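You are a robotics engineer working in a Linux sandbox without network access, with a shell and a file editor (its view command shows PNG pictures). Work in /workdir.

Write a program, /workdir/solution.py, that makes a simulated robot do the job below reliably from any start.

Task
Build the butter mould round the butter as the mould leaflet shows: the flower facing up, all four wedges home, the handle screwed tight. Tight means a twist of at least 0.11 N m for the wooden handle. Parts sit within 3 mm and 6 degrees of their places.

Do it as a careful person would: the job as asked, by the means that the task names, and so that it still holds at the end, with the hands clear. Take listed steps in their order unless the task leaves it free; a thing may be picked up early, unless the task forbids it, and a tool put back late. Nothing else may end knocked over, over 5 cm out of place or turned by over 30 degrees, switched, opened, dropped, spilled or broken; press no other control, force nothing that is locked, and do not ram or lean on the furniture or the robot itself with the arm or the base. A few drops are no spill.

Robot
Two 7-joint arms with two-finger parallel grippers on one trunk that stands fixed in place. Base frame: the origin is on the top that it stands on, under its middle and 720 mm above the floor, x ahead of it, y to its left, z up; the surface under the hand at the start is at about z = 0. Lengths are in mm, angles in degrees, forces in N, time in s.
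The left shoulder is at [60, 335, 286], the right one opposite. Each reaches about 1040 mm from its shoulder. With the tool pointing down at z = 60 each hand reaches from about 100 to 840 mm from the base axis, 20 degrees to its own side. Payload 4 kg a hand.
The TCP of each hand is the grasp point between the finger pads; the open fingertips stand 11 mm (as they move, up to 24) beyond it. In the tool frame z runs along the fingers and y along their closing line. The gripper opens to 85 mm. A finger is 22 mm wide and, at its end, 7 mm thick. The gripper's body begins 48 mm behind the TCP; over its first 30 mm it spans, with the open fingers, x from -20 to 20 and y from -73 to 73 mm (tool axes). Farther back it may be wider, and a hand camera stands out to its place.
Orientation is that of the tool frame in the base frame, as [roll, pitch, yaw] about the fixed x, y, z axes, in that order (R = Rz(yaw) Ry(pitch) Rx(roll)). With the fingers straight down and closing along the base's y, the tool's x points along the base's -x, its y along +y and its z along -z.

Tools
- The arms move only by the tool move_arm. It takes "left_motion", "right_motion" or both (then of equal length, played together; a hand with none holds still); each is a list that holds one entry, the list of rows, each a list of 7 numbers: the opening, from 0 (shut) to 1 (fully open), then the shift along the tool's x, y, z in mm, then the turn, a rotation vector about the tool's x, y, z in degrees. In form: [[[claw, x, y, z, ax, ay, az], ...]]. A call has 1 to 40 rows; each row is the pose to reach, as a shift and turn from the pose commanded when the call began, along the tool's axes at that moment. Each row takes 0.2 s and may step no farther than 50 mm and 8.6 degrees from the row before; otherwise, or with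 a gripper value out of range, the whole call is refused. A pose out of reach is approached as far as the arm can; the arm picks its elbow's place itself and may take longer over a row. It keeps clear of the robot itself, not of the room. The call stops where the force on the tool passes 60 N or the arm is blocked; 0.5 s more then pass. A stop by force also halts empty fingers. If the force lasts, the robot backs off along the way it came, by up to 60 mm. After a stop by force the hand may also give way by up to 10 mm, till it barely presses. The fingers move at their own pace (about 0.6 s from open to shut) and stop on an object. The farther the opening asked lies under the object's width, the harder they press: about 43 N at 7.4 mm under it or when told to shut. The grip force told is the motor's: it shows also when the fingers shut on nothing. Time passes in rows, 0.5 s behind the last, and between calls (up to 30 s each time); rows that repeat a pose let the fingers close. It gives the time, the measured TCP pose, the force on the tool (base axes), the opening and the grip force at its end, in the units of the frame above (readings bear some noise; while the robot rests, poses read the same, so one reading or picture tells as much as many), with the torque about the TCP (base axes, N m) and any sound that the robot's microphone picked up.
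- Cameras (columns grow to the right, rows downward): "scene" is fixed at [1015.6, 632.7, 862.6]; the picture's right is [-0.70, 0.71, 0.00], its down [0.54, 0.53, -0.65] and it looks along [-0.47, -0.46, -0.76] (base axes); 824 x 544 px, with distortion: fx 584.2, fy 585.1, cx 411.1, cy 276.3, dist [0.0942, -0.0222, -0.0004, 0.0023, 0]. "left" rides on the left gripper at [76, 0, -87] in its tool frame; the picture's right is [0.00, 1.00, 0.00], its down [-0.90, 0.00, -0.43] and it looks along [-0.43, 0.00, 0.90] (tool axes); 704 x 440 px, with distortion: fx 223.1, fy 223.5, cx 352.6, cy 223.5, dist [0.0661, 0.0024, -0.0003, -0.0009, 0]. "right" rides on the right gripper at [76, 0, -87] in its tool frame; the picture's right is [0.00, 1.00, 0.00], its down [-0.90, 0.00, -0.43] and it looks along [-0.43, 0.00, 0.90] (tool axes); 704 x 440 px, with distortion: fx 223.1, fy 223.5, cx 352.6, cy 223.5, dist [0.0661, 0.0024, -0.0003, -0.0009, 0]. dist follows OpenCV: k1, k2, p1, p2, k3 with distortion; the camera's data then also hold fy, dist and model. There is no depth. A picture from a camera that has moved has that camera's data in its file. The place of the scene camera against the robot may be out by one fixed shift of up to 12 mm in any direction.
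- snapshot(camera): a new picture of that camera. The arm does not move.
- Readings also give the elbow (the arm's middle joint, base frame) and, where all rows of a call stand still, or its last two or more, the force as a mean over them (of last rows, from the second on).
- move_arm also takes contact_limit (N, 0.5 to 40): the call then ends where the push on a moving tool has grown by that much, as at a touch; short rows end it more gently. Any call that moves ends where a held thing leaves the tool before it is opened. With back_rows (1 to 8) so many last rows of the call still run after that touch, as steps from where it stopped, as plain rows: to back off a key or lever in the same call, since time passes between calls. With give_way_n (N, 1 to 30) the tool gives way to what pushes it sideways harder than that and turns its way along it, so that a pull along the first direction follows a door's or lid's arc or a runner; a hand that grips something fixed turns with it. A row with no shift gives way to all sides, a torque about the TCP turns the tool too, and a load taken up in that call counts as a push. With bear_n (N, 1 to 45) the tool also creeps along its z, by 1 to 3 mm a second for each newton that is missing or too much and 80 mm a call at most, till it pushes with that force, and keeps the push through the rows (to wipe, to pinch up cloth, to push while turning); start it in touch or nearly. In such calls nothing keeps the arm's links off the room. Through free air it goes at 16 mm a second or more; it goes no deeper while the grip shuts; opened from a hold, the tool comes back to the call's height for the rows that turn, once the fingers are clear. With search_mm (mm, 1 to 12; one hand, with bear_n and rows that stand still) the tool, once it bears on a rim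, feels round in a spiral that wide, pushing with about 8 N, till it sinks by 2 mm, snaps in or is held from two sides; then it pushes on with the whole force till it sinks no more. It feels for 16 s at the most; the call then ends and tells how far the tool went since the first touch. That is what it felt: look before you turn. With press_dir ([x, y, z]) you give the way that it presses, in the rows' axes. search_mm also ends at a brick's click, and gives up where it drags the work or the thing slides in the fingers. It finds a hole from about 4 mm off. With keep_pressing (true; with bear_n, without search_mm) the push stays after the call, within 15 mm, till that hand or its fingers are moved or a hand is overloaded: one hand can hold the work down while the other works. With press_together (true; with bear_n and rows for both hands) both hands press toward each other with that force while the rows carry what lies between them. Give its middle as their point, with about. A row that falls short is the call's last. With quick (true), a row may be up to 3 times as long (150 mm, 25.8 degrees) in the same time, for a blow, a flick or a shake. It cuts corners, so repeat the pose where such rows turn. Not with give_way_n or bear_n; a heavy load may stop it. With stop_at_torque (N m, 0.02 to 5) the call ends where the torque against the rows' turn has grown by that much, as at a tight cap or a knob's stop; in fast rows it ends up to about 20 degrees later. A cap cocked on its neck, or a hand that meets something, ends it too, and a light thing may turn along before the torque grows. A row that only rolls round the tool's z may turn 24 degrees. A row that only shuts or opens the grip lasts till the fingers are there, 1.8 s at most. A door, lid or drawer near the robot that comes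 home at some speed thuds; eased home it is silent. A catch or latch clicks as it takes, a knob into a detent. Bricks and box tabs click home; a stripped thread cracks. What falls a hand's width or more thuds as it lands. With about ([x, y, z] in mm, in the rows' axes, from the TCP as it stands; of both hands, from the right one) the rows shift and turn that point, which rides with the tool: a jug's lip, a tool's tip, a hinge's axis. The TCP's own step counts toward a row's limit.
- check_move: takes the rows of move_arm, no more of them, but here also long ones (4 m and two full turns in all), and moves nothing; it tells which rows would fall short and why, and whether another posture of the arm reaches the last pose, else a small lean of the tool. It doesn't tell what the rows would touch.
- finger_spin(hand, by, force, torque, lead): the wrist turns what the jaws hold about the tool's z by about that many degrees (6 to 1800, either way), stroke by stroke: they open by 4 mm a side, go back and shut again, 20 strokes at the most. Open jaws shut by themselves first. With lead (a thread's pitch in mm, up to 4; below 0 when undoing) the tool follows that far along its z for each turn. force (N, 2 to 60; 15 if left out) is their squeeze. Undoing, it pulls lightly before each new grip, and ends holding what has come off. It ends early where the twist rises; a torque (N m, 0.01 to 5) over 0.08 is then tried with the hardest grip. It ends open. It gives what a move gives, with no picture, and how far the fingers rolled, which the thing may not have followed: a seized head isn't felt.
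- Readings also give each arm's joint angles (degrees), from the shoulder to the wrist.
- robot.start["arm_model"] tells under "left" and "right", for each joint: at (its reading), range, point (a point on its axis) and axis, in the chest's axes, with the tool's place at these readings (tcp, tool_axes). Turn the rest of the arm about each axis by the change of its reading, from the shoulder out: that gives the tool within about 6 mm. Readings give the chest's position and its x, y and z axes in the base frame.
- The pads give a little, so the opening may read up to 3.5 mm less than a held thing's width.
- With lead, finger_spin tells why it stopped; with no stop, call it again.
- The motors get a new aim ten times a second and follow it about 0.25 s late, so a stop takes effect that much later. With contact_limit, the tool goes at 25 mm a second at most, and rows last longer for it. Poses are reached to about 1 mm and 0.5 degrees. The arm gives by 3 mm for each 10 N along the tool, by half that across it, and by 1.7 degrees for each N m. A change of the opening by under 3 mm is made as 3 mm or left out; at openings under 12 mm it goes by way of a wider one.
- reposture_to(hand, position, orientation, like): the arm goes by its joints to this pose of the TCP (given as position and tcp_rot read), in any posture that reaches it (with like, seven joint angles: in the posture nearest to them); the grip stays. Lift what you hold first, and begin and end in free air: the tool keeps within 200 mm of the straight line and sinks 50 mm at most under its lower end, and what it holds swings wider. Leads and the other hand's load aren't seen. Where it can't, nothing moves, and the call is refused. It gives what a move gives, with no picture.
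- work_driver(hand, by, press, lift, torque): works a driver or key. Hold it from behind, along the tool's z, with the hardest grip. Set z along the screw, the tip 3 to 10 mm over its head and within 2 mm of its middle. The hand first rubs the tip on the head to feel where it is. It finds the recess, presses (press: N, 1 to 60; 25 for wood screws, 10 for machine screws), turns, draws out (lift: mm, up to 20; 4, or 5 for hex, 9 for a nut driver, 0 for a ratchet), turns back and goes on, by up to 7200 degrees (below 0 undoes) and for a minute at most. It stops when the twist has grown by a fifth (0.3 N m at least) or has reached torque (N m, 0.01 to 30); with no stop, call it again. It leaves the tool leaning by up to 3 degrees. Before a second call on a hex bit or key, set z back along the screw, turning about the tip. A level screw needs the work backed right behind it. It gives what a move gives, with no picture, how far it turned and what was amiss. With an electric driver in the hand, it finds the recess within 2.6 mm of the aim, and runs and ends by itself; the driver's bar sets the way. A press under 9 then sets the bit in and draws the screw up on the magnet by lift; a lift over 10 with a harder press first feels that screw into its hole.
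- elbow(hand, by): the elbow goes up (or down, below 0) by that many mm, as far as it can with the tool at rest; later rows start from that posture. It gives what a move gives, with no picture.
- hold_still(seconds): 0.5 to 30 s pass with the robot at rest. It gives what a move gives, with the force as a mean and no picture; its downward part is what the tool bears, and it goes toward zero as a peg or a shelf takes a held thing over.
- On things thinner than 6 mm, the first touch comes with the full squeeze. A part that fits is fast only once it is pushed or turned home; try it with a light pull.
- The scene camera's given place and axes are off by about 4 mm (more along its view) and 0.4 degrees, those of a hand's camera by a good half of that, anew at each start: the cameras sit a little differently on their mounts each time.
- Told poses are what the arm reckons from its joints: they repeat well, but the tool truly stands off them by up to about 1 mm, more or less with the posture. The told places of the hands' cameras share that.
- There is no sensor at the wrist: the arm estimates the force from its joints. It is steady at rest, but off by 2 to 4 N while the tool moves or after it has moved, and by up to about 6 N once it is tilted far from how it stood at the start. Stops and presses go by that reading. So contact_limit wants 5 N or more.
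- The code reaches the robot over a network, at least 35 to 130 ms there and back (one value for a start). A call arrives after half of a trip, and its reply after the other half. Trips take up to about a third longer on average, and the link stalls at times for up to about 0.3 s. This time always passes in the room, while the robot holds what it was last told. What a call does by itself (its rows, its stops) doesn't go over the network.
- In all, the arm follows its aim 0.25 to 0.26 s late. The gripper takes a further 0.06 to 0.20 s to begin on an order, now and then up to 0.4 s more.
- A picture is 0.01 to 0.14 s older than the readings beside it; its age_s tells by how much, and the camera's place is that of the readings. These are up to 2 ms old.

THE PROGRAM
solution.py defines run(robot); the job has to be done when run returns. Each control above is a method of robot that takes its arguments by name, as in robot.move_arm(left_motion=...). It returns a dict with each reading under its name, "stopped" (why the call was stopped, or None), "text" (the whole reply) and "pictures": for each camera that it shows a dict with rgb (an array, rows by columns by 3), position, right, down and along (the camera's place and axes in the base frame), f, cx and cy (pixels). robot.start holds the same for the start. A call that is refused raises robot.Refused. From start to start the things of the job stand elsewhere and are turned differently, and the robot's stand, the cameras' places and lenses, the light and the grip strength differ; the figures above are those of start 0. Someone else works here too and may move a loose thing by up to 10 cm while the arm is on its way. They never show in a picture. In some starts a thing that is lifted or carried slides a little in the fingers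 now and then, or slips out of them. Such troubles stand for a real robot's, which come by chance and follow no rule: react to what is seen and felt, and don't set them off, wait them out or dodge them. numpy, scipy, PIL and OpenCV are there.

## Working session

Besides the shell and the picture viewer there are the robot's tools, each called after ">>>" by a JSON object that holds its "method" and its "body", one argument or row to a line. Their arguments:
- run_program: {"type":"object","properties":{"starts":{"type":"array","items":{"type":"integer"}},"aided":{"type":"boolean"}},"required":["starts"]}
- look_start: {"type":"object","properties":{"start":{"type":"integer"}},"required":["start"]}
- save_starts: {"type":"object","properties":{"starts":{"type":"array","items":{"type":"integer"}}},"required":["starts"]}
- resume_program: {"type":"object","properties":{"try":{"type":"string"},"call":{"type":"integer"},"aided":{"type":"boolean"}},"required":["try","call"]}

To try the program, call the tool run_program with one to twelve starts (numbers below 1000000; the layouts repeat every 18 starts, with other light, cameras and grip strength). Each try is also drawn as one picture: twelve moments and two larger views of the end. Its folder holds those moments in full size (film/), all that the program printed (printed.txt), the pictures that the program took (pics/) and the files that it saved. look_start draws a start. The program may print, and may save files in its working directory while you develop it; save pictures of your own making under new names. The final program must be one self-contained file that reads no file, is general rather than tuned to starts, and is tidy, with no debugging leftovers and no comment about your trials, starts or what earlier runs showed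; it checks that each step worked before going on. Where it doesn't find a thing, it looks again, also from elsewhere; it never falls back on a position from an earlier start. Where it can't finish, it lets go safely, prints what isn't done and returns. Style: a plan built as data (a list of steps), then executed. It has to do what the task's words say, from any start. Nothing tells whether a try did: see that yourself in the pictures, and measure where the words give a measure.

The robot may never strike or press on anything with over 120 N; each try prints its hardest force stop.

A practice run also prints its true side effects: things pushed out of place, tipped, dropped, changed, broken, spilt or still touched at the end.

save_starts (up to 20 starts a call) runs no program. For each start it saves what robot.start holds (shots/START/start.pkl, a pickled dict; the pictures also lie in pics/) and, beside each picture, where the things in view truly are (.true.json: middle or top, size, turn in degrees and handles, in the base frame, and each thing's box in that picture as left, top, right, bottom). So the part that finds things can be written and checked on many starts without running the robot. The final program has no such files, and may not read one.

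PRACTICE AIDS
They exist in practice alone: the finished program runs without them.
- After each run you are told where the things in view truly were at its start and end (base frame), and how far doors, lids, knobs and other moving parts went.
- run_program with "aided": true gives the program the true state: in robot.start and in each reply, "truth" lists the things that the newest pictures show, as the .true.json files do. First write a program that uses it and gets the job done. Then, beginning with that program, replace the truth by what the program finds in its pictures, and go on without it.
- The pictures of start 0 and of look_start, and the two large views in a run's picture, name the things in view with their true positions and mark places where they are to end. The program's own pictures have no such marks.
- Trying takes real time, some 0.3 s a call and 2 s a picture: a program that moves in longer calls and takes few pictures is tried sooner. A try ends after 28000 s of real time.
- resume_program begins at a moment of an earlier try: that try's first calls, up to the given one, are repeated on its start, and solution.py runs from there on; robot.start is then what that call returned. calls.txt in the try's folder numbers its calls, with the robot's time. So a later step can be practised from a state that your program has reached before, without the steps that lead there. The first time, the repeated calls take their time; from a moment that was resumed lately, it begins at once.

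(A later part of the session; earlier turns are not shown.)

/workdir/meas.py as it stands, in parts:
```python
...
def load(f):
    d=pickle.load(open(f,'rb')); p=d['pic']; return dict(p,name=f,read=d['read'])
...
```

```bash
cd /workdir && wc -l parts/*.py && python3 - <<'E'
import json,collections
d=json.load(open('runs/025_start11/d.json'))
print(len(d), d[0])
by=collections.defaultdict(list)
for e in d:
    by[(e[0],e[2])].append(e)
for k in sorted(by):
    if k[0]=='b':
        print(k, sorted((round(e[4][0],1),round(e[4][1],1)) for e in by[k]))
E
```

```text
  232 parts/a_geometry.py
  297 parts/b_vision.py
  142 parts/c_arm.py
  283 parts/d_bench.py
  144 parts/e_grips.py
  444 parts/f_work.py
   49 parts/g_plan.py
 1591 total
264 ['b', 56.569203874822215, 51.6, [56.8, 0.1, 172.9, False], [52.0, 0.6, 1.1, False]]
('b', 50.4) [(49.5, 4.1), (49.5, 4.1), (49.5, 4.8), (49.5, 5.0), (50.0, 3.4), (50.0, 3.7), (50.0, 3.7), (50.0, 3.8), (50.0, 3.8), (50.0, 3.9), (50.0, 3.9), (50.0, 3.9), (50.0, 4.0), (50.0, 4.0), (50.0, 4.1), (50.0, 4.1), (50.0, 4.1), (50.0, 4.2), (50.0, 4.5), (50.0, 4.6), (50.0, 4.9), (50.8, 1.0), (50.8, 1.7), (51.2, 0.9)]
('b', 50.6) [(50.0, 4.1), (50.8, 1.3), (50.8, 1.5), (50.8, 1.5), (50.8, 1.8), (50.8, 1.8), (50.8, 2.0), (50.8, 2.2), (51.2, 0.7), (51.2, 0.9), (51.2, 1.0), (51.2, 1.2), (51.2, 1.3), (51.2, 1.3), (51.2, 1.3), (51.2, 1.4), (51.2, 1.4), (51.2, 1.4), (51.5, 0.2), (51.5, 0.4), (51.5, 0.5), (51.5, 0.8), (51.5, 1.0), (51.5, 1.0)]
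('b', 50.8) [(50.8, 1.2), (50.8, 1.3), (50.8, 1.4), (51.2, 0.7), (51.2, 0.8), (51.2, 0.8), (51.2, 0.9), (51.2, 0.9), (51.2, 1.1), (51.2, 1.2), (51.2, 1.4), (51.2, 1.4), (51.2, 1.5), (51.2, 1.7), (51.5, 0.0), (51.5, 0.1), (51.5, 0.2), (51.5, 0.3), (51.5, 0.5), (51.5, 0.5), (51.5, 0.8), (51.5, 0.8), (51.5, 1.0), (51.5, 1.0)]
('b', 51.0) [(51.2, 0.3), (51.2, 0.5), (51.2, 0.7), (51.2, 0.9), (51.2, 1.1), (51.2, 1.2), (51.2, 1.2), (51.2, 1.2), (51.2, 1.3), (51.2, 1.3), (51.2, 1.5), (51.2, 1.6), (51.5, 0.1), (51.5, 0.1), (51.5, 0.3), (51.5, 0.4), (51.5, 0.6), (51.5, 0.7), (51.5, 0.7), (51.5, 0.7), (51.5, 0.8), (51.5, 0.8), (51.5, 0.9), (51.5, 0.9)]
('b', 51.3) [(51.2, 0.8), (51.2, 1.3), (51.5, 0.4), (51.5, 0.5), (51.5, 0.6), (51.5, 0.7), (51.5, 0.8), (51.5, 0.8), (51.5, 0.9), (52.0, 0.0), (52.0, 0.0), (52.0, 0.0), (52.0, 0.0), (52.0, 0.1), (52.0, 0.1), (52.0, 0.1), (52.0, 0.1), (52.0, 0.1), (52.0, 0.1), (52.0, 0.2), (52.0, 0.2), (52.0, 0.2), (52.0, 0.3), (52.0, 0.7)]
('b', 51.6) [(52.0, 0.0), (52.0, 0.0), (52.0, 0.0), (52.0, 0.0), (52.0, 0.0), (52.0, 0.0), (52.0, 0.0), (52.0, 0.0), (52.0, 0.0), (52.0, 0.0), (52.0, 0.0), (52.0, 0.1), (52.0, 0.1), (52.0, 0.1), (52.0, 0.1), (52.0, 0.1), (52.0, 0.1), (52.0, 0.1), (52.0, 0.1), (52.0, 0.1), (52.0, 0.2), (52.0, 0.2), (52.0, 0.2), (52.0, 0.6)]
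```

```bash
cd /workdir && cat parts/f_work.py
```

```text
# ---------------------------------------------------------------- handling the parts

FAST, STEADY, SLOW, CREEP = 38.0, 22.0, 5.0, 1.5       # mm a row

# Places of the hand to look from: x, y, z and heading over the table, or round a spot.
SURVEY = [(480, 580, 230, 90), (500, 380, 230, 90), (510, 170, 230, 90), (510, -30, 220, 90),
          (510, -60, 200, 0), (560, 200, 220, 0), (580, 480, 220, 0), (400, 560, 230, 0)]
ROUND_THE_BASE = [(0, 0, 200, 0), (0, 0, 135, 90), (0, 0, 135, 0), (0, 0, 135, -90)]
ROUND_A_SPOT = [(20, 60, 170, 90), (-30, 60, 170, 0), (30, -40, 170, 0), (-30, -50, 170, -90)]
SHIFTS = [(0, 0), (45, 50), (-40, -45), (-35, 50), (45, -45)]
NUDGES = [(0, 0), (0.8, 0.4), (-0.5, -0.4)]
SOFT_SQUEEZE = 2.3          # how far under the butter's width the fingers are asked to shut
TWIST, PITCH, STROKE = 0.16, 2, 155     # for the handle: N m, mm a turn and degrees at a time
MOST_SURVEYS, MOST_SETBACKS = 7, 16


class Worker:
    def __init__(self, robot, plan):
        self.hand, self.bench, self.plan = Hand(robot), Bench(), plan
        self.base = next(thing for thing in self.bench.lost if thing.kind == "base")
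        self.held = self.grip = self.taken_from = None      # grip is the held thing's pose in the tool's frame
        self.surveys = self.setbacks = 0

    # ---- getting about

    def clearance(self, tool, opening, floor=0.0):
        solids = [(gripper_shape(round(opening)), tool)] + ([(self.held.shape, tool @ self.grip)] if self.held else [])
        return min(min(self.bench.clearance(shape, pose, self.held), carry(pose, shape.corners)[:, 2].min() - floor)
                   for shape, pose in solids)

    def go(self, *legs, touch=None):
        """Moves the hand and what it holds; with touch it ends at a push of so many N. Returns whether it got there."""
        hand, thing, width = self.hand, self.held, self.hand.width
        arrived = hand.move(*legs, **({"contact_limit": touch} if touch else {}))
        if thing:
            thing.pose = hand.pose @ self.grip
            if hand.width < width - 3 or not hand.holds_something():
                raise Setback(f"the {thing.kind} has slipped", thing)
        if not (arrived or touch or "left the tool" in hand.stopped):
            raise Setback(f"the arm was {hand.stopped}", thing)
        return arrived

    def bring(self, *legs, touch=None):
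        """Like go, with poses of the held thing."""
        return self.go(*((pose @ inv(self.grip), stride) for pose, stride in legs), touch=touch)

    def travel(self, goal):
        """Goes up, across and down to the goal by the lowest way that is clear; the hand turns while it hangs plumb."""
        hand = self.hand
        for _ in range(3):
            start, opening = hand.aim, max(hand.width, hand.opening)
            floor = 30 * (norm(start[:2, 3] - goal[:2, 3]) > 90)
            for height in np.arange(min(start[2, 3], goal[2, 3]), 420, 8):
                across = [raised(pose, max(0, height - pose[2, 3])) for pose in (start, goal)]
                if abs(wrist_angle(start) - wrist_angle(goal)) > 15:
                    across[1:1] = map(plumb, list(across))
                poses = [across[0], *(pose for ends in itertools.pairwise(across) for pose in between(*ends, 25))]
                if all(self.clearance(pose, opening, floor) > 14 for pose in poses[::-1]):
                    break
            stops = [pose for pose, after in itertools.pairwise([*across, goal])
                     if min(norm(change_between(pose, other)) for other in (start, after)) > 3] + [goal]
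            if self.go(*((pose, STEADY if self.held else FAST) for pose in stops)):
                return

    def look_from(self, pose):
        while self.clearance(pose, self.hand.opening) < 15:
            pose = raised(pose, 8)
        self.travel(pose)
        self.hand.raise_elbow()
        return self.hand.look()

    def look_round(self, places, x=0.0, y=0.0):
        return [self.look_from(frame(x, y) @ downward(*place)) for place in places]

    # ---- finding things

    def survey(self):
        """Looks over the whole table for what is missing, each time from other places and more thoroughly."""
        hand, bench = self.hand, self.bench
        hand.opening = FULL_OPENING
        views = self.look_round(SURVEY, *SHIFTS[self.surveys % len(SHIFTS)])
        self.surveys += 1
        if bench.table_colour is None:
            views += self.calibrate(views)
        bench.take_stock(views)
        if self.surveys > 1:
            bench.hunt(views, WORK_AREA, self.hints(), TILTS if self.surveys > 3 else ())

    def calibrate(self, views):
        """Finds the base, and from close views of it how the camera sits on the hand; returns one of those views."""
        hand, shape = self.hand, self.base.shape
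        colour = np.median(np.vstack([hues(view.image[::8, ::8])[view.free[::8, ::8] > 0.9] for view in views]), 0)
        for _, pose in Map(shape, views, WORK_AREA, colour).candidates(resting(shape), np.arange(-90, 90, 2), 3):
            close = self.look_round(ROUND_THE_BASE, *pose[:2, 3])
            found, error = calibrate(pose, close)
            trace("calibrated", found, change_between(np.eye(4), error))
            if found.quality > 0.6:
                hand.camera_error, self.bench.table_colour = error, colour
                self.bench.place(self.base, found.pose)
                for view in views:
                    view.camera = told_camera(view.picture) @ error
                return close[-1:]
        raise Setback("the base has not been found")

    def hints(self):
        """Where the lost things were last, and the seats that they may have got into."""
        return {kind: [thing.pose for thing in self.bench.lost if thing.kind == kind]
                + [self.seat_of(step) for step in self.open_steps() if step.kind == kind] for kind in self.bench.lost_kinds()}

    def look_again(self, spot, doubtful=None):
        """Looks round a spot, checks what stands there and searches it for what has gone."""
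        bench, area = self.bench, around(spot, 140)
        self.hand.opening = FULL_OPENING
        views = self.look_round(ROUND_A_SPOT, *(spot[:2] + 0.4 * np.array(SHIFTS[self.setbacks % len(SHIFTS)])))
        if doubtful:
            bench.lose(doubtful)
            bench.hunt(views, area, self.hints())
        if bench.review(views, area):
            bench.hunt(views, area, self.hints())

    # ---- picking up and putting down

    def fetch(self, thing, step):
        """Picks a part up to fit it; one that lies fallen or hemmed in is first set upright in the open."""
        for _ in range(6):
            grip, place, is_seat = self.approach(thing, step)
            self.taken_from = thing.pose
            self.grasp(thing, grip)
            self.lift()
            if is_seat:
                self.grip = self.grip @ inv(place) @ self.seat_of(step)
                return
            self.set_down(place)
        raise Setback(f"the {thing.kind} could not be set upright", thing)

    def approach(self, thing, step):
        """Plans a grip and brings the fingers before the thing, looking at it from two places."""
        for _ in range(3):
            grip, *rest = GripPlanner(self.bench, thing, self.seat_of(step)).plan()
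            tool, self.hand.opening = thing.pose @ grip.tool, grip.opening
            back = frame(z=carry(inv(grip.tool), thing.shape.corners)[:, 2].min() - fingertip(grip.width) - 20)
            beside = downward(*thing.middle[:2], (tool @ back)[2, 3] + 25, heading_of(tool)) @ frame(-55, 35)
            views = [self.look_from(beside), self.look_from(tool @ back)]
            found = self.bench.refit(thing, views, SHOVE)
            trace("inspect", thing, found, views)
            if found.quality + found.latest < 0.95:
                raise Setback(f"the {thing.kind} is not where it was", thing)
            self.bench.place(thing, found.pose)
            if norm(change_between(tool, thing.pose @ grip.tool) / [4, 4, 4, 8, 8, 8]) < 1:
                break
        self.go((thing.pose @ grip.tool @ back, STEADY))
        return grip, *rest

    def grasp(self, thing, grip):
        """Goes in along the fingers and shuts them."""
        hand, tool = self.hand, thing.pose @ grip.tool
        self.go((tool, SLOW), touch=8)
        if norm(change_between(tool, hand.pose)) > 4.5:
            raise Setback(f"the fingers did not get to the {thing.kind}", thing)
        if thing.kind == "butter":
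            self.shut_softly(grip.width)
        else:
            hand.set_opening(0)
        if not -4 < hand.width - grip.width < 2:
            raise Setback(f"the fingers missed the {thing.kind}", thing)
        self.held = thing
        self.grip = inv(tool @ from_change(change_between(tool, hand.pose) * [1, 0, 1, 0, 1, 0])) @ thing.pose

    def shut_softly(self, width):
        """Shuts the fingers anew, a little farther each time, till they hold with a few N."""
        hand, opening = self.hand, width - SOFT_SQUEEZE
        for _ in range(6):
            hand.set_opening(opening)
            hand.send(np.zeros((2, 6)))
            if hand.squeeze > 2.0:
                return
            opening -= 0.1 if hand.squeeze > 1.0 else 0.5
            hand.set_opening(width + 6)

    def lift(self):
        """Raises the held thing; one that has fallen under something is first drawn out sideways."""
        start, opening = self.hand.aim, self.hand.width
        least = min(self.clearance(start, opening), 0) - 2

        def is_open(free):
            return all(self.clearance(pose, opening) > least for pose in between(start, free, 6) + between(free, raised(free, 48), 8))

        if self.held.posture != self.held.habit.posture and not is_open(start):
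            ways = (frame(*shift) @ start for reach in (15, 30, 50) for shift in ring(reach, 2, 8))
            self.go((next(filter(is_open, ways), start), SLOW))
        self.go((raised(self.hand.aim, 14), 8))

    def set_down(self, pose):
        """Lowers the held thing till it rests; if something is in the way, it goes back where it came from."""
        thing = self.held
        for pose in (pose, self.taken_from):
            self.travel(raised(pose, 42) @ inv(self.grip))
            view, depth = self.hand.look(), 0
            self.see_held(view)
            if thing.kind == "wedge" and pose[2, 2] > 0.9:
                pose, depth = self.see_rack(view) @ pose, 30
            self.bring((raised(pose, depth + 4), SLOW), (raised(pose, depth - 4), CREEP), (raised(pose, -4), 3), touch=6)
            if thing.middle[2] < carry(pose, thing.shape.middle)[2] + 6 + depth / 2:
                break
        self.let_go()
        thing.move_to(pose)

    def let_go(self, room=14, back=40):
        hand, self.held = self.hand, None
        hand.set_opening(hand.width + room)
        self.go((hand.aim @ frame(z=-back), 15))

    def free_the_hand(self):
        """Puts down what is held, in the open or where it came from, and draws the fingers back."""
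        hand, thing = self.hand, self.held
        hand.send(np.zeros((2, 6)))
        if thing and hand.holds_something() and self.taken_from is not None:
            rest = min((resting(thing.shape, *thing.posture) @ turn for turn in (np.eye(4), HALF_TURN)),
                       key=lambda rest: norm(rest[2, :3] - thing.pose[2, :3]))
            places = itertools.islice(self.bench.free_places(thing, rest), 12)
            self.set_down(min(places, key=lambda place: strain(place @ inv(self.grip)), default=self.taken_from))
        else:
            self.let_go(8 * (hand.squeeze > 0.7))

    # ---- looking at the work

    def see_held(self, view):
        """Updates how the held thing sits in the fingers, as it may have slid; returns whether it was made out."""
        thing, pose = self.held, view.tool @ self.grip
        pivot, others = view.tool @ frame(z=fingertip(self.hand.width) - 10), self.bench.solids(thing)
        found = fit(thing.shape, pose, (0.5, 0.3, 0.6, 0.2, 0.3, 0.4), [view], others, pivot)
        slid = fit(thing.shape, pose, (3, 0.5, 3, 0.5, 3, 2), [view], others, pivot, (8, 0, 13, 0, 12, 0))
        trace("held", thing, found, [view], slid.quality, change_between(pivot, slid.pose @ inv(pose) @ pivot))
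        found = unless_beaten(found, slid, 0.06)
        if found.quality > 0.4:
            self.grip, thing.pose = inv(view.tool) @ found.pose, found.pose
        return found.quality > 0.4

    def see_mould(self, view, kind=None):
        """Updates the place of the base with all that is fitted, and then those of the fitted parts of one kind."""
        bench, base = self.bench, self.base
        fitted = [thing for thing in bench.things if thing.seated]
        mould = base.shape.joined_by([(thing.shape, inv(base.pose) @ thing.pose) for thing in fitted])
        found = fit(mould, base.pose, (2, 2, 0.2, 0.03, 0.03, 1), [view], bench.solids(base, *fitted), scan=(12, 12, 0, 0, 0, 5))
        trace("base", base, found, [view])
        if found.quality < 0.33:
            raise Setback("the base is not where it was", base)
        bench.place(base, found.pose)
        for thing in bench.of_kind(kind):
            if thing.seated:
                found = fit(thing.shape, thing.pose, (0.3, 0.3, 0.1, 0.1, 0.1, 0.3), [view], bench.solids(thing))
                trace("base:host", thing, found, [view], change_between(thing.pose, found.pose))
                if found.quality > 0.55:
                    thing.pose = found.pose

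    def see_rack(self, view):
        """Updates the place of the rack; returns how it has moved."""
        rack, = self.bench.of_kind("rack")
        before, found = rack.pose, self.bench.refit(rack, [view], (4, 4, 0, 0, 0, 2))
        trace("rack", rack, found, [view])
        rack.pose = found.pose if found.quality > rack.habit.sure else before
        return rack.pose @ inv(before)

    def seat_of(self, step):
        """Where a part belongs; it shares the play of the ends in their slots, or that of the lid."""
        seat = self.base.pose @ step.seat
        hosts = [thing for thing in self.bench.of_kind(step.host) if thing.seated]
        weights = np.array([1 / norm(host.middle[:2] - seat[:2, 3]).clip(1) ** 4 for host in hosts])
        for host, weight in zip(hosts, weights / weights.sum()):
            seat[:2, 3] += weight * (host.pose - self.base.pose @ host.seated.seat)[:2, 3]
        return seat

    def is_near_seat(self, thing, step, limits=(3, 3, 3)):
        """Whether a part is within limits of its seat, along the seat's axes, and turned by under 6 degrees."""
        there = inv(self.seat_of(step)) @ thing.pose
        square = thing.kind == "handle" or abs(there[0, 1]) < 0.1
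        return (abs(there[:3, 3]) < limits).all() and there[2, 2] > 0.995 and square

    def line_up(self, step, far, near):
        """Brings the held part before its seat, looking from the far place and then from the near one."""
        self.travel(self.seat_of(step) @ far @ inv(self.grip))
        for _ in range(4):
            view = self.hand.look()
            if not self.see_held(view):
                raise Setback(f"the {step.name} does not sit in the fingers as it should", self.held)
            self.see_mould(view, step.host)
            goal = self.seat_of(step) @ near
            if norm(change_between(goal, self.held.pose)) < 2:
                break
            self.bring((goal, SLOW), touch=8)
        return self.seat_of(step)

    def confirm(self, thing, step):
        """Looks whether a part sits in its seat, from a second and a third place if one does not tell."""
        seat, views = self.seat_of(step), []
        heading, thing.pose = np.clip(heading_of(self.hand.aim), -100, 100), seat
        for shift in ((-45, 35), (-30, -45), (10, 10)):
            height = carry(seat, thing.shape.corners)[:, 2].max() + 40
            views.append(self.look_from(downward(*seat[:2, 3], height, heading) @ frame(*shift)))
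            self.see_mould(views[-1])
            seat, others = self.seat_of(step), self.bench.solids(thing)
            found = fit(thing.shape, seat, (2, 2, 1.5, 1, 1, 2), views, others)
            trace("confirm", thing, found, views, change_between(seat, found.pose))
            if found.quality > max(thing.habit.sure, 0.55 - 0.05 * len(views)) and self.is_near_seat(Thing(thing.kind, found.pose), step):
                thing.pose, thing.seated = fit(thing.shape, seat, (0.5, 0.5, 0.1, 0.05, 0.05, 0.5), views, others).pose, step
                return
        raise Setback(f"the {step.name} does not sit in its place", thing)

    # ---- the ways in which parts are fitted

    def sink(self, step):
        """Lowers the held part into its seat, feeling for anything in its way."""
        for nudge in NUDGES:
            seat = self.line_up(step, frame(z=step.entry + 28), frame(z=step.entry + 4)) @ frame(*nudge)
            self.bring((raised(seat, step.entry + 2), 2), (raised(seat, step.entry - 4), CREEP),
                       (raised(seat, min(step.entry - 4, 3)), np.clip(step.entry / 8, CREEP, SLOW)),
                       (raised(seat, -1), CREEP), touch=6)
            trace("down", change_between(seat, self.held.pose))
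            if self.held.pose[2, 3] - seat[2, 3] < step.play[2] - 1:
                return
            self.bring((raised(seat, step.entry + 8), SLOW))
        raise Setback(f"the {step.name} does not go into its place")

    def release(self, thing, step):
        if self.held:
            self.let_go()

    def let_settle(self, floor):
        """Lets the held part stand level on the floor that it touches, and takes it again."""
        hand, thing, width = self.hand, self.held, self.hand.width
        hand.set_opening(width + 5)
        hand.set_opening(0)
        if abs(hand.width - width) > 2:
            raise Setback(f"the {thing.kind} has slipped", thing)
        level = frame(*thing.pose[:2, 3], floor, yaw=bearing(thing.pose[:, 0]))
        found = fit(thing.shape, level, (1, 0.3, 0.02, 0.02, 0.02, 0.3), [hand.look()], self.bench.solids(thing))
        trace("settled", thing, found, change_between(level, found.pose))
        self.grip, thing.pose = inv(hand.pose) @ found.pose, found.pose

    def hang_on_tenons(self, step):
        """Stands the held side on the base and slides it onto the tenons, as far as the fingers leave room."""
        out = np.sign(step.seat[0, 3])
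        for along, up in NUDGES:
            seat = self.line_up(step, frame(y=out * 52, z=18), frame(y=out * 44, z=4))
            self.bring((seat @ frame(y=out * 44, z=-4), CREEP), touch=5)
            trace("touched", change_between(seat, self.held.pose))
            self.let_settle(seat[2, 3])
            self.bring(*((seat @ frame(along, out * distance, 0.7 + up), stride)
                         for distance, stride in ((41, CREEP), (33, CREEP), (20, 3))), touch=9)
            trace("slid", change_between(seat, self.held.pose))
            if abs(change_between(seat, self.held.pose)[1]) < 29:
                return self.let_go(7, 32)
            self.bring((seat @ frame(y=out * 46, z=0.7), SLOW))
        raise Setback(f"the {step.name} does not go onto the tenons")

    def push_home(self, side, step):
        """Takes a side by its top edge and pushes it against the ends."""
        out, seat = np.sign(step.seat[0, 3]), self.seat_of(step)
        side.pose = seat @ frame(y=(inv(seat) @ side.pose)[1, 3])
        self.hand.opening, self.taken_from = SIDE_TOP_GRIP.opening, None
        self.see_mould(self.look_from(raised(side.pose @ SIDE_TOP_GRIP.tool, 36)), step.host)
        seat = self.seat_of(step)
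        self.grasp(side, SIDE_TOP_GRIP)
        for push in (6, 9, 12):
            self.bring((seat @ frame(y=-out * 0.7, z=0.4), 2.5), touch=push)
            trace("home", change_between(seat, side.pose))
            if out * change_between(seat, side.pose)[1] < 1:
                break
        self.let_go(7, 30)

    def screw_tight(self, handle, step):
        """Turns the handle down, each stroke from the middle of the mould; at a second attempt it is loosened first."""
        hand, grip, again = self.hand, USUAL_GRIPS["handle"][0], not self.held
        middle = (self.seat_of(step) + self.base.pose @ step.seat)[:2, 3] / 2
        tool = downward(*middle, (handle.pose @ grip.tool if again else hand.pose)[2, 3], 60)
        self.held = None
        hand.set_opening(grip.width + 12)
        if again:
            self.travel(raised(tool @ frame(yaw=STROKE), 48))
            self.go((tool @ frame(yaw=STROKE), SLOW), touch=8)
            hand.spin(-STROKE, lead=-PITCH)
            hand.set_opening(grip.width + 12)
        for stroke in range(12):
            self.go((raised(tool, -PITCH * stroke * STROKE / 360), SLOW))
            hand.spin(STROKE, lead=PITCH, torque=TWIST)
            trace("spun", hand.stopped, hand.pose)
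            if "twist" in (hand.stopped or ""):
                return self.let_go(6, 45)
        raise Setback("the handle does not get tight", handle)

    def close_up(self, handle, step):
        """Pushes the sides, which the twist has spread, back against the ends with the shut fingers."""
        handle.pose, self.hand.opening = self.seat_of(step), 0
        for out in (1, -1):
            before, against = (self.base.pose @ downward(out * x, 0, 84 + fingertip(0)) for x in (62, 54.3))
            self.travel(raised(before, 25))
            self.go((before, SLOW), (against, CREEP), touch=8)
            self.go((before, SLOW), (raised(before, 25), 15))

    # ---- working through the plan

    def open_steps(self):
        return [step for step in self.plan if not any(thing.seated is step for thing in self.bench.things)]

    def part_for(self, step):
        """The loose part that is to go in next; the table is surveyed while something is missing."""
        bench = self.bench
        for _ in range(2):
            needed = {"base", step.kind} & set(bench.lost_kinds())
            if bench.lost and self.surveys < (MOST_SURVEYS if needed else 2):
                self.survey()
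        loose = [thing for thing in bench.of_kind(step.kind) if not thing.seated]
        if not loose or self.base in bench.lost:
            raise Setback(f"the {step.name} has not been found")
        return min(loose, key=lambda thing: norm(thing.middle - self.seat_of(step)[:3, 3]))

    def perform(self, step):
        thing = self.part_for(step)
        if not self.is_near_seat(thing, step, step.play):
            self.fetch(thing, step)
            step.begin(self, step)
        for finish in step.finish:
            finish(self, thing, step)
        self.confirm(thing, step)
        if not self.open_steps():
            self.look_again(self.base.middle)

    def recover(self, setback):
        """Frees the hand, and looks again at what a setback has put in doubt."""
        doubtful, spot = setback.thing, self.hand.pose[:3, 3]
        self.free_the_hand()
        self.look_again(doubtful.middle if doubtful else spot, doubtful)

    def withdraw(self):
        """Puts down whatever is held and takes the hand away from the work."""
        try:
            if self.held:
                self.free_the_hand()
            self.travel(downward(480, 430, 280))
        except Setback as setback:
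            print(f"Setback: {setback}.")
            self.hand.set_opening(FULL_OPENING)
```

```bash
cd /workdir && cat parts/c_arm.py parts/g_plan.py dev_tail.py build.sh
```

```text
# ---------------------------------------------------------------- the arm

SHOULDER = np.array([60.0, 335.0, 286.0])
UPPER_ARM, FOREARM, HAND = 420.8, 314.4, 309.5
FULL_OPENING = 85.0


class Setback(Exception):
    """Something did not go as planned; thing is the one whose place is now in doubt."""

    def __init__(self, message, thing=None):
        super().__init__(message)
        self.thing = thing


def downward(x, y, z, heading=0.0, lean=0.0):
    """The tool with its fingers down and its camera toward heading; lean tips the fingers that way."""
    return frame(x, y, z, roll=180, pitch=-lean, yaw=heading)


def heading_of(tool):
    return wrapped(bearing(tool[:3, 1]) + 90)


def plumb(tool):
    return downward(*tool[:3, 3], heading_of(tool))


def wrist_angle(tool):
    """Where the last joint stands while the hand hangs plumb at this place and heading."""
    return wrapped(bearing(tool[:3, 3] - SHOULDER) - heading_of(tool))


def raised_elbow(tool):
    """The elbow and the wrist, from the shoulder, with the elbow as high as it can be."""
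    wrist = tool[:3, 3] - HAND * tool[:3, 2] - SHOULDER
    way = unit(wrist)
    along = min((UPPER_ARM ** 2 - FOREARM ** 2 + wrist @ wrist) / (2 * norm(wrist)), UPPER_ARM)
    return along * way + np.sqrt(UPPER_ARM ** 2 - along ** 2) * unit(UP - way * way[2]), wrist


def strain(tool):
    """How awkward a pose of the tool is; inf if a joint is at its end, or the camera or the elbow hangs low."""
    lean, turn = angle_between(tool[:3, 2], -UP), abs(wrist_angle(tool))
    if lean > 57 or tool[2, 0] < -0.66 or turn > 155:
        return np.inf
    elbow, wrist = raised_elbow(tool)
    hinge, bend = np.cross(wrist - elbow, tool[:3, 2]), angle_between(wrist - elbow, tool[:3, 2])
    if (min(norm(wrist), norm(wrist - 70 * tool[:3, 2])) < 256 or norm(wrist) > 725 or bend > 108 or elbow[2] < 0.43 * elbow[0]
            or angle_between(hinge, np.cross(UP, wrist)) > 75 or angle_between(hinge, -tool[:3, 1]) > 158):
        return np.inf
    return (lean / 30) ** 2 + turn / 100 + (15 / bend) ** 2


def between(start, end, stride):
    """Poses from start to end, eased at both ends; the wrist turns the way that stays within its range."""
    first, last = (bearing(pose[:3, 3] - SHOULDER) - wrist_angle(pose) for pose in (start, end))
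    leaning = frame(yaw=-first) @ start
    turn = np.r_[0, 0, 0, change_between(leaning, frame(yaw=-last) @ end)[3:]]
    shift = end[:3, 3] - start[:3, 3]
    count = int(max(norm(shift) / stride, (abs(last - first) + norm(turn)) / 7.5)) + 1
    paces = np.r_[0.5, np.ones(count - 1), 0.5] if count > 1 else np.ones(1)
    poses = []
    for share in np.cumsum(paces) / paces.sum():
        poses.append(frame(yaw=first + share * (last - first)) @ leaning @ from_change(share * turn))
        poses[-1][:3, 3] = start[:3, 3] + share * shift
    return poses


class Hand:
    """The left arm with its gripper and camera."""

    def __init__(self, robot):
        self.robot, self.opening, self.camera_error = robot, FULL_OPENING, np.eye(4)
        self.note(robot.start)

    def note(self, reply):
        self.pose = self.aim = frame(*reply["left_position"], *reply["left_tcp_rot"])
        self.width, self.squeeze = reply["left_gripper_width"], reply["left_grasp_force"]
        self.elbow, self.stopped = reply["left_elbow"], reply.get("stopped")
        return reply

    def call(self, control, **arguments):
        try:
            return self.note(control(**arguments))
        except self.robot.Refused as refusal:
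            raise Setback(f"a call was refused: {refusal}") from refusal

    def send(self, changes, **options):
        """Sends rows, and keeps track of the commanded pose from which the next ones will count."""
        aim = self.aim @ from_change(changes[-1])
        rows = [[self.opening / FULL_OPENING, *map(float, change)] for change in changes]
        self.call(self.robot.move_arm, left_motion=[rows], **options)
        error = change_between(aim, self.pose)
        if not self.stopped and norm(error) < 4:
            self.aim = aim @ from_change(error * 0.3 * np.any(changes))

    def make_ready(self):
        """Parks the right hand beside the work and brings the left wrist toward the middle of its range."""
        start = self.robot.start
        right = frame(*start["right_position"], *start["right_tcp_rot"])
        parking = np.r_[carry(inv(right), np.array([450.0, -420.0, 300.0])), 0, 0, 0]
        unwinding = np.r_[0, 0, 0, 0, 0, -0.4 * start["left_joint angles"][6]]
        shares = np.linspace(0, 1, 14)[1:]
        self.send(np.outer(shares, unwinding), right_motion=[[[1.0, *map(float, s * parking)] for s in shares]])

    def move(self, *legs, **options):
        """Follows legs of (pose, mm a row) and comes to rest; returns whether nothing stopped it."""
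        poses = []
        for goal, stride in legs:
            poses += between(poses[-1] if poses else self.aim, goal, stride)
        while poses:
            changes = []
            while poses and len(changes) < 39 and (not changes or norm(changes[-1][3:]) < 160):
                changes.append(change_between(self.aim, poses.pop(0)))
            self.send(changes + changes[-1:], **options)
            if self.stopped:
                return False
        return True

    def raise_elbow(self):
        """Keeps the upper arm well above the table; turns of the hand make the elbow sag."""
        sag = float(SHOULDER[2] + raised_elbow(self.pose)[0][2] - self.elbow[2])
        if sag > 15:
            self.call(self.robot.elbow, hand="left", by=sag - 2)

    def set_opening(self, opening):
        self.opening = float(np.clip(opening, 0, FULL_OPENING))
        self.send(np.zeros((1, 6)))

    def spin(self, by, **options):
        self.call(self.robot.finger_spin, hand="left", by=by, **options)
        self.opening = self.width

    def holds_something(self):
        return self.width > 3 and self.squeeze > 0.7

    def look(self):
        picture = self.robot.snapshot(camera="left")["pictures"]["left"]
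        return View(picture, self.pose, told_camera(picture) @ self.camera_error, gripper_shape(self.width))


# ---------------------------------------------------------------- the plan

@dataclass(eq=False)
class Step:
    name: str
    kind: str
    seat: np.ndarray                    # in the frame of the base
    entry: float = 0                    # how far above its seat the part first meets others
    begin: object = Worker.sink
    finish: tuple = (Worker.release,)
    play: tuple = (3, 3, 3)             # how far from its seat the part is once begun
    host: str = "end"                   # the kind of part whose play the seat shares


PLAN = [
    Step("left end", "end", frame(0, 60, 24), 6, host=None),
    Step("right end", "end", frame(0, -60, 24), 6, host=None),
    Step("flower plate", "plate", frame(0, 0, 30, yaw=-90), 65),
    Step("butter", "butter", frame(0, 0, 46, yaw=-90), 49),
    Step("far side", "side", frame(36, 0, 30, yaw=-90), 0, Worker.hang_on_tenons, (Worker.push_home,), (3, 38, 3)),
    Step("near side", "side", frame(-36, 0, 30, yaw=-90), 0, Worker.hang_on_tenons, (Worker.push_home,), (3, 38, 3)),
    Step("far left wedge", "wedge", frame(50.4, 60, 44.5), 30),
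    Step("far right wedge", "wedge", frame(50.4, -60, 44.5), 30),
    Step("near left wedge", "wedge", frame(-50.4, 60, 44.5, yaw=180), 30),
    Step("near right wedge", "wedge", frame(-50.4, -60, 44.5, yaw=180), 30),
    Step("lid", "lid", frame(0, 0, 84, yaw=-90), 11),
    Step("handle", "handle", frame(0, 0, 114), 13, Worker.sink, (Worker.screw_tight, Worker.close_up), (3, 3, 10), "lid"),
]


def run(robot):
    worker, setback = Worker(robot, PLAN), None
    worker.hand.make_ready()
    while worker.open_steps() and worker.setbacks < MOST_SETBACKS:
        try:
            if setback:
                worker.recover(setback)
                setback = None
            else:
                worker.perform(worker.open_steps()[0])
        except Setback as trouble:
            print(f"Setback: {trouble}.")
            setback = trouble
            worker.setbacks += 1
    worker.withdraw()
    left = [step.name for step in worker.open_steps()]
    print(f"Not done: {', '.join(left)}." if left else "The mould is built.")


# ================================================================ development harness
import warnings; warnings.simplefilter("ignore")
exec(open('/workdir/vistools.py').read())
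import os, traceback, json
DEV = json.load(open('/workdir/dev.json'))
LOG = open('log.txt', 'w', buffering=1)
RES = open('residuals.txt', 'w', buffering=1)
STATE = dict(n=0, truth=[], k=0, t=0, worker=None)

def fmt(a):
    if isinstance(a, np.ndarray): return str(desc(a) if a.shape == (4, 4) else a)
    if isinstance(a, Thing): return f"{a.kind}{desc(a.pose)}" + (f" terr={terr(a.kind, a.pose, STATE['truth']):.1f}" if STATE['truth'] else '')
    if isinstance(a, Fit): return f"q={a.quality:.2f} l={100*a.latest:.0f} n={a.count} {desc(a.pose)}"
    if isinstance(a, float): return f"{a:.2f}"
    return str(a)

def trace(tag, *args):
    views = next((a for a in args if isinstance(a, list)), None)
    extra = ''
    if views:
        thing = next(a for a in args if isinstance(a, Thing)); found = next(a for a in args if isinstance(a, Fit))
        STATE['k'] += 1; os.makedirs('fits', exist_ok=True)
        w = STATE['worker']
        pickle.dump(dict(tag=tag, kind=thing.kind, prior=thing.pose, pose=found.pose, views=[v.tag for v in views],
                         cameras=[v.camera for v in views], others=[(t.kind, t.pose) for t in w.bench.things if t is not thing]),
                    open(f"fits/{STATE['k']:03d}.pkl", 'wb'))
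        extra = f" fit#{STATE['k']}"
    print(f"  {tag}:", *(fmt(a) for a in args if not isinstance(a, list)), extra, file=LOG)

class Recorder:
    def __init__(s, robot): s.r = robot; s.start = robot.start; s.Refused = robot.Refused; STATE['truth'] = robot.start.get('truth') or []
    def __getattr__(s, name):
        def call(**k):
            STATE['n'] += 1
            r = getattr(s.r, name)(**k)
            if r.get('truth'):
                STATE['truth'] = r['truth']
            opts = {a: b for a, b in k.items() if not a.endswith('motion')}
            if 'left_position' in r:
                rows = k.get('left_motion', [[]])[0]
                now = frame(*r['left_position'], *r['left_tcp_rot'])
                if rows and 'pose' in STATE: print(STATE['n'], int(bool(r['stopped'])), norm(rows[-1][1:4]), *(now - STATE['pose'] @ from_change(rows[-1][1:]))[:3, 3].round(2), file=RES)
                STATE['pose'] = now
                print(f"#{STATE['n']} t={r['t']} {name[:4]} {len(rows)} {opts or ''} p={r['left_position']} r={r['left_tcp_rot']} F={r['left_ft_force']} w={r['left_gripper_width']} g={r['left_grasp_force']} j7={r['left_joint angles'][6]},{wrist_angle(now):.0f},sag={286 + raised_elbow(now)[0][2] - r['left_elbow'][2]:.0f},j={np.round(r['left_joint angles'][:6]).astype(int).tolist()}".replace(', ', ' '),
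                      r['stopped'] or '', *(l for l in r['text'].split('\n') if not l.startswith(('left_', 'right_', 'chest', 't:', 'left joints', 'right joints', 'truth')) and l.strip() and l.strip() != r['stopped']), file=LOG)
            return r
        return call

_look = Hand.look
def look(self):
    v = _look(self); v.tag = STATE['n']; os.makedirs('views', exist_ok=True)
    pic = dict(v.picture); pic['rgb'] = cv2.imencode('.png', pic['rgb'][..., ::-1], [cv2.IMWRITE_PNG_COMPRESSION, 1])[1]
    pickle.dump(dict(pic=pic, tool=v.tool, camera=v.camera, width=self.width, truth=STATE['truth']), open(f"views/{v.tag:03d}.pkl", 'wb'))
    print(f"#{v.tag} look", file=LOG)
    return v
Hand.look = look

def pack(t): return dict(t.__dict__, seated=next((i for i, st in enumerate(PLAN) if st is t.seated), None))
def unpack(t): return Thing(**dict(t, seated=None if t['seated'] is None else PLAN[t['seated']]))
def dump_state(w, name, **more):
    pickle.dump(dict(things=[pack(t) for t in w.bench.things], lost=[pack(t) for t in w.bench.lost], colour=w.bench.table_colour, err=w.hand.camera_error,
                     opening=w.hand.opening, aim=w.hand.aim, n=STATE['n'], surveys=w.surveys, setbacks=w.setbacks, **more), open(f'{name}.pkl', 'wb'))

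class Enough(BaseException): pass

_init, _perform, _recover, _ready, _line_up, _run, _hunt = Worker.__init__, Worker.perform, Worker.recover, Hand.make_ready, Worker.line_up, run, Bench.hunt
def init(w, robot, plan):
    _init(w, robot, plan); STATE['worker'] = w
    if DEV.get('resume'):
        d = pickle.load(open(DEV['resume'], 'rb')); STATE['n'] = d['n']
        w.bench.things = [unpack(t) for t in d['things']]; w.bench.lost = [unpack(t) for t in d['lost']]; w.bench.table_colour = d['colour']
        w.hand.camera_error, w.hand.opening, w.hand.aim, w.surveys, w.setbacks = d['err'], d['opening'], d['aim'], d['surveys'], d['setbacks']
        allthings = w.bench.things + w.bench.lost
        w.base, = [t for t in allthings if t.kind == 'base']
        if 'doubt' in d:
            w.held = None if d['held'] is None else allthings[d['held']]; w.grip, w.taken_from = d['grip'], d['taken']
            STATE['pending'] = Setback('resumed', None if d['doubt'] is None else allthings[d['doubt']])
def ready(h):
    if not DEV.get('resume'): _ready(h)
def perform(w, step):
    if STATE.get('pending'): raise STATE.pop('pending')
    index = PLAN.index(step)
    if STATE['n'] > 2: w.hand.send(np.zeros((1, 6))); dump_state(w, f"state{STATE['n']}")
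    print(f"=== step {index} {step.name} (resume at call {STATE['n']}) cpu {time.process_time():.0f}", file=LOG)
    if index >= DEV.get('until', 99): raise Enough
    _perform(w, step)
def recover(w, setback):
    a = w.bench.things + w.bench.lost
    w.hand.send(np.zeros((1, 6)))
    dump_state(w, f"state{STATE['n']}", held=a.index(w.held) if w.held else None, doubt=a.index(setback.thing) if setback.thing else None, grip=w.grip, taken=w.taken_from)
    print(f"  SETBACK {setback} (resume at call {STATE['n']}) cpu {time.process_time():.0f}", file=LOG)
    if w.setbacks > DEV.get('patience', 99): raise Enough
    _recover(w, setback)
def hunt(b, views, area, hints, *a):
    os.makedirs('hunts', exist_ok=True); t0 = time.process_time()
    pickle.dump(dict(views=[v.tag for v in views], cameras=[v.camera for v in views], area=area, hints=hints, things=[pack(t) for t in b.things], lost=[pack(t) for t in b.lost], colour=b.table_colour, args=a), open(f"hunts/{STATE['n']}.pkl", 'wb'))
    _hunt(b, views, area, hints, *a)
    print(f"  hunted#{STATE['n']} {time.process_time() - t0:.0f}s, lost:", b.lost_kinds(), file=LOG)
def line_up(w, step, far, near):
    index = PLAN.index(step)
    if index in DEV.get('drops', ()) and index not in STATE.setdefault('dropped', set()):
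        STATE['dropped'].add(index); rng = np.random.default_rng(int(abs(w.hand.pose[0, 3]) * 1000) + DEV.get('seed', 0))
        move = w.hand.move
        def dropping(*legs, **o):
            poses = []
            for goal, stride in legs: poses += between(poses[-1] if poses else w.hand.aim, goal, stride)
            k = max(2, int(len(poses) * rng.uniform(*DEV.get('share', (0.15, 0.9))))); poses = poses[:k][:38]
            rows = [[w.hand.opening / 85, *map(float, change_between(w.hand.aim, p))] for p in poses]
            rows.append(list(rows[-1])); o = min(1, (w.hand.width + 14) / 85)
            for r in rows[-3:]: r[0] = o
            w.hand.note(w.hand.robot.move_arm(left_motion=[rows])); w.hand.set_opening(0)
            return True
        w.hand.move = dropping
        try: w.travel(w.seat_of(step) @ far @ inv(w.grip))
        finally: del w.hand.move
    return _line_up(w, step, far, near)
Worker.__init__, Worker.perform, Worker.recover, Hand.make_ready, Worker.line_up, Bench.hunt = init, perform, recover, ready, line_up, hunt

def run(robot):
    robot = Recorder(robot); t0 = time.process_time()
    try:
        try: _run(robot)
        except Enough: pass
        if DEV.get('extra'): exec(open(DEV['extra']).read(), dict(globals(), w=STATE['worker'], robot=robot))
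    except Exception:
        traceback.print_exc(file=LOG); print(traceback.format_exc()[-300:])
    print('cpu', round(time.process_time() - t0), 'calls', STATE['n'])
#!/bin/bash
# usage: build.sh '{"until":3}'
cd /workdir; echo "${1:-{\}}" > dev.json
cat parts/[a-z]_*.py dev_tail.py > solution.py; python3 -m py_compile solution.py && echo built
```

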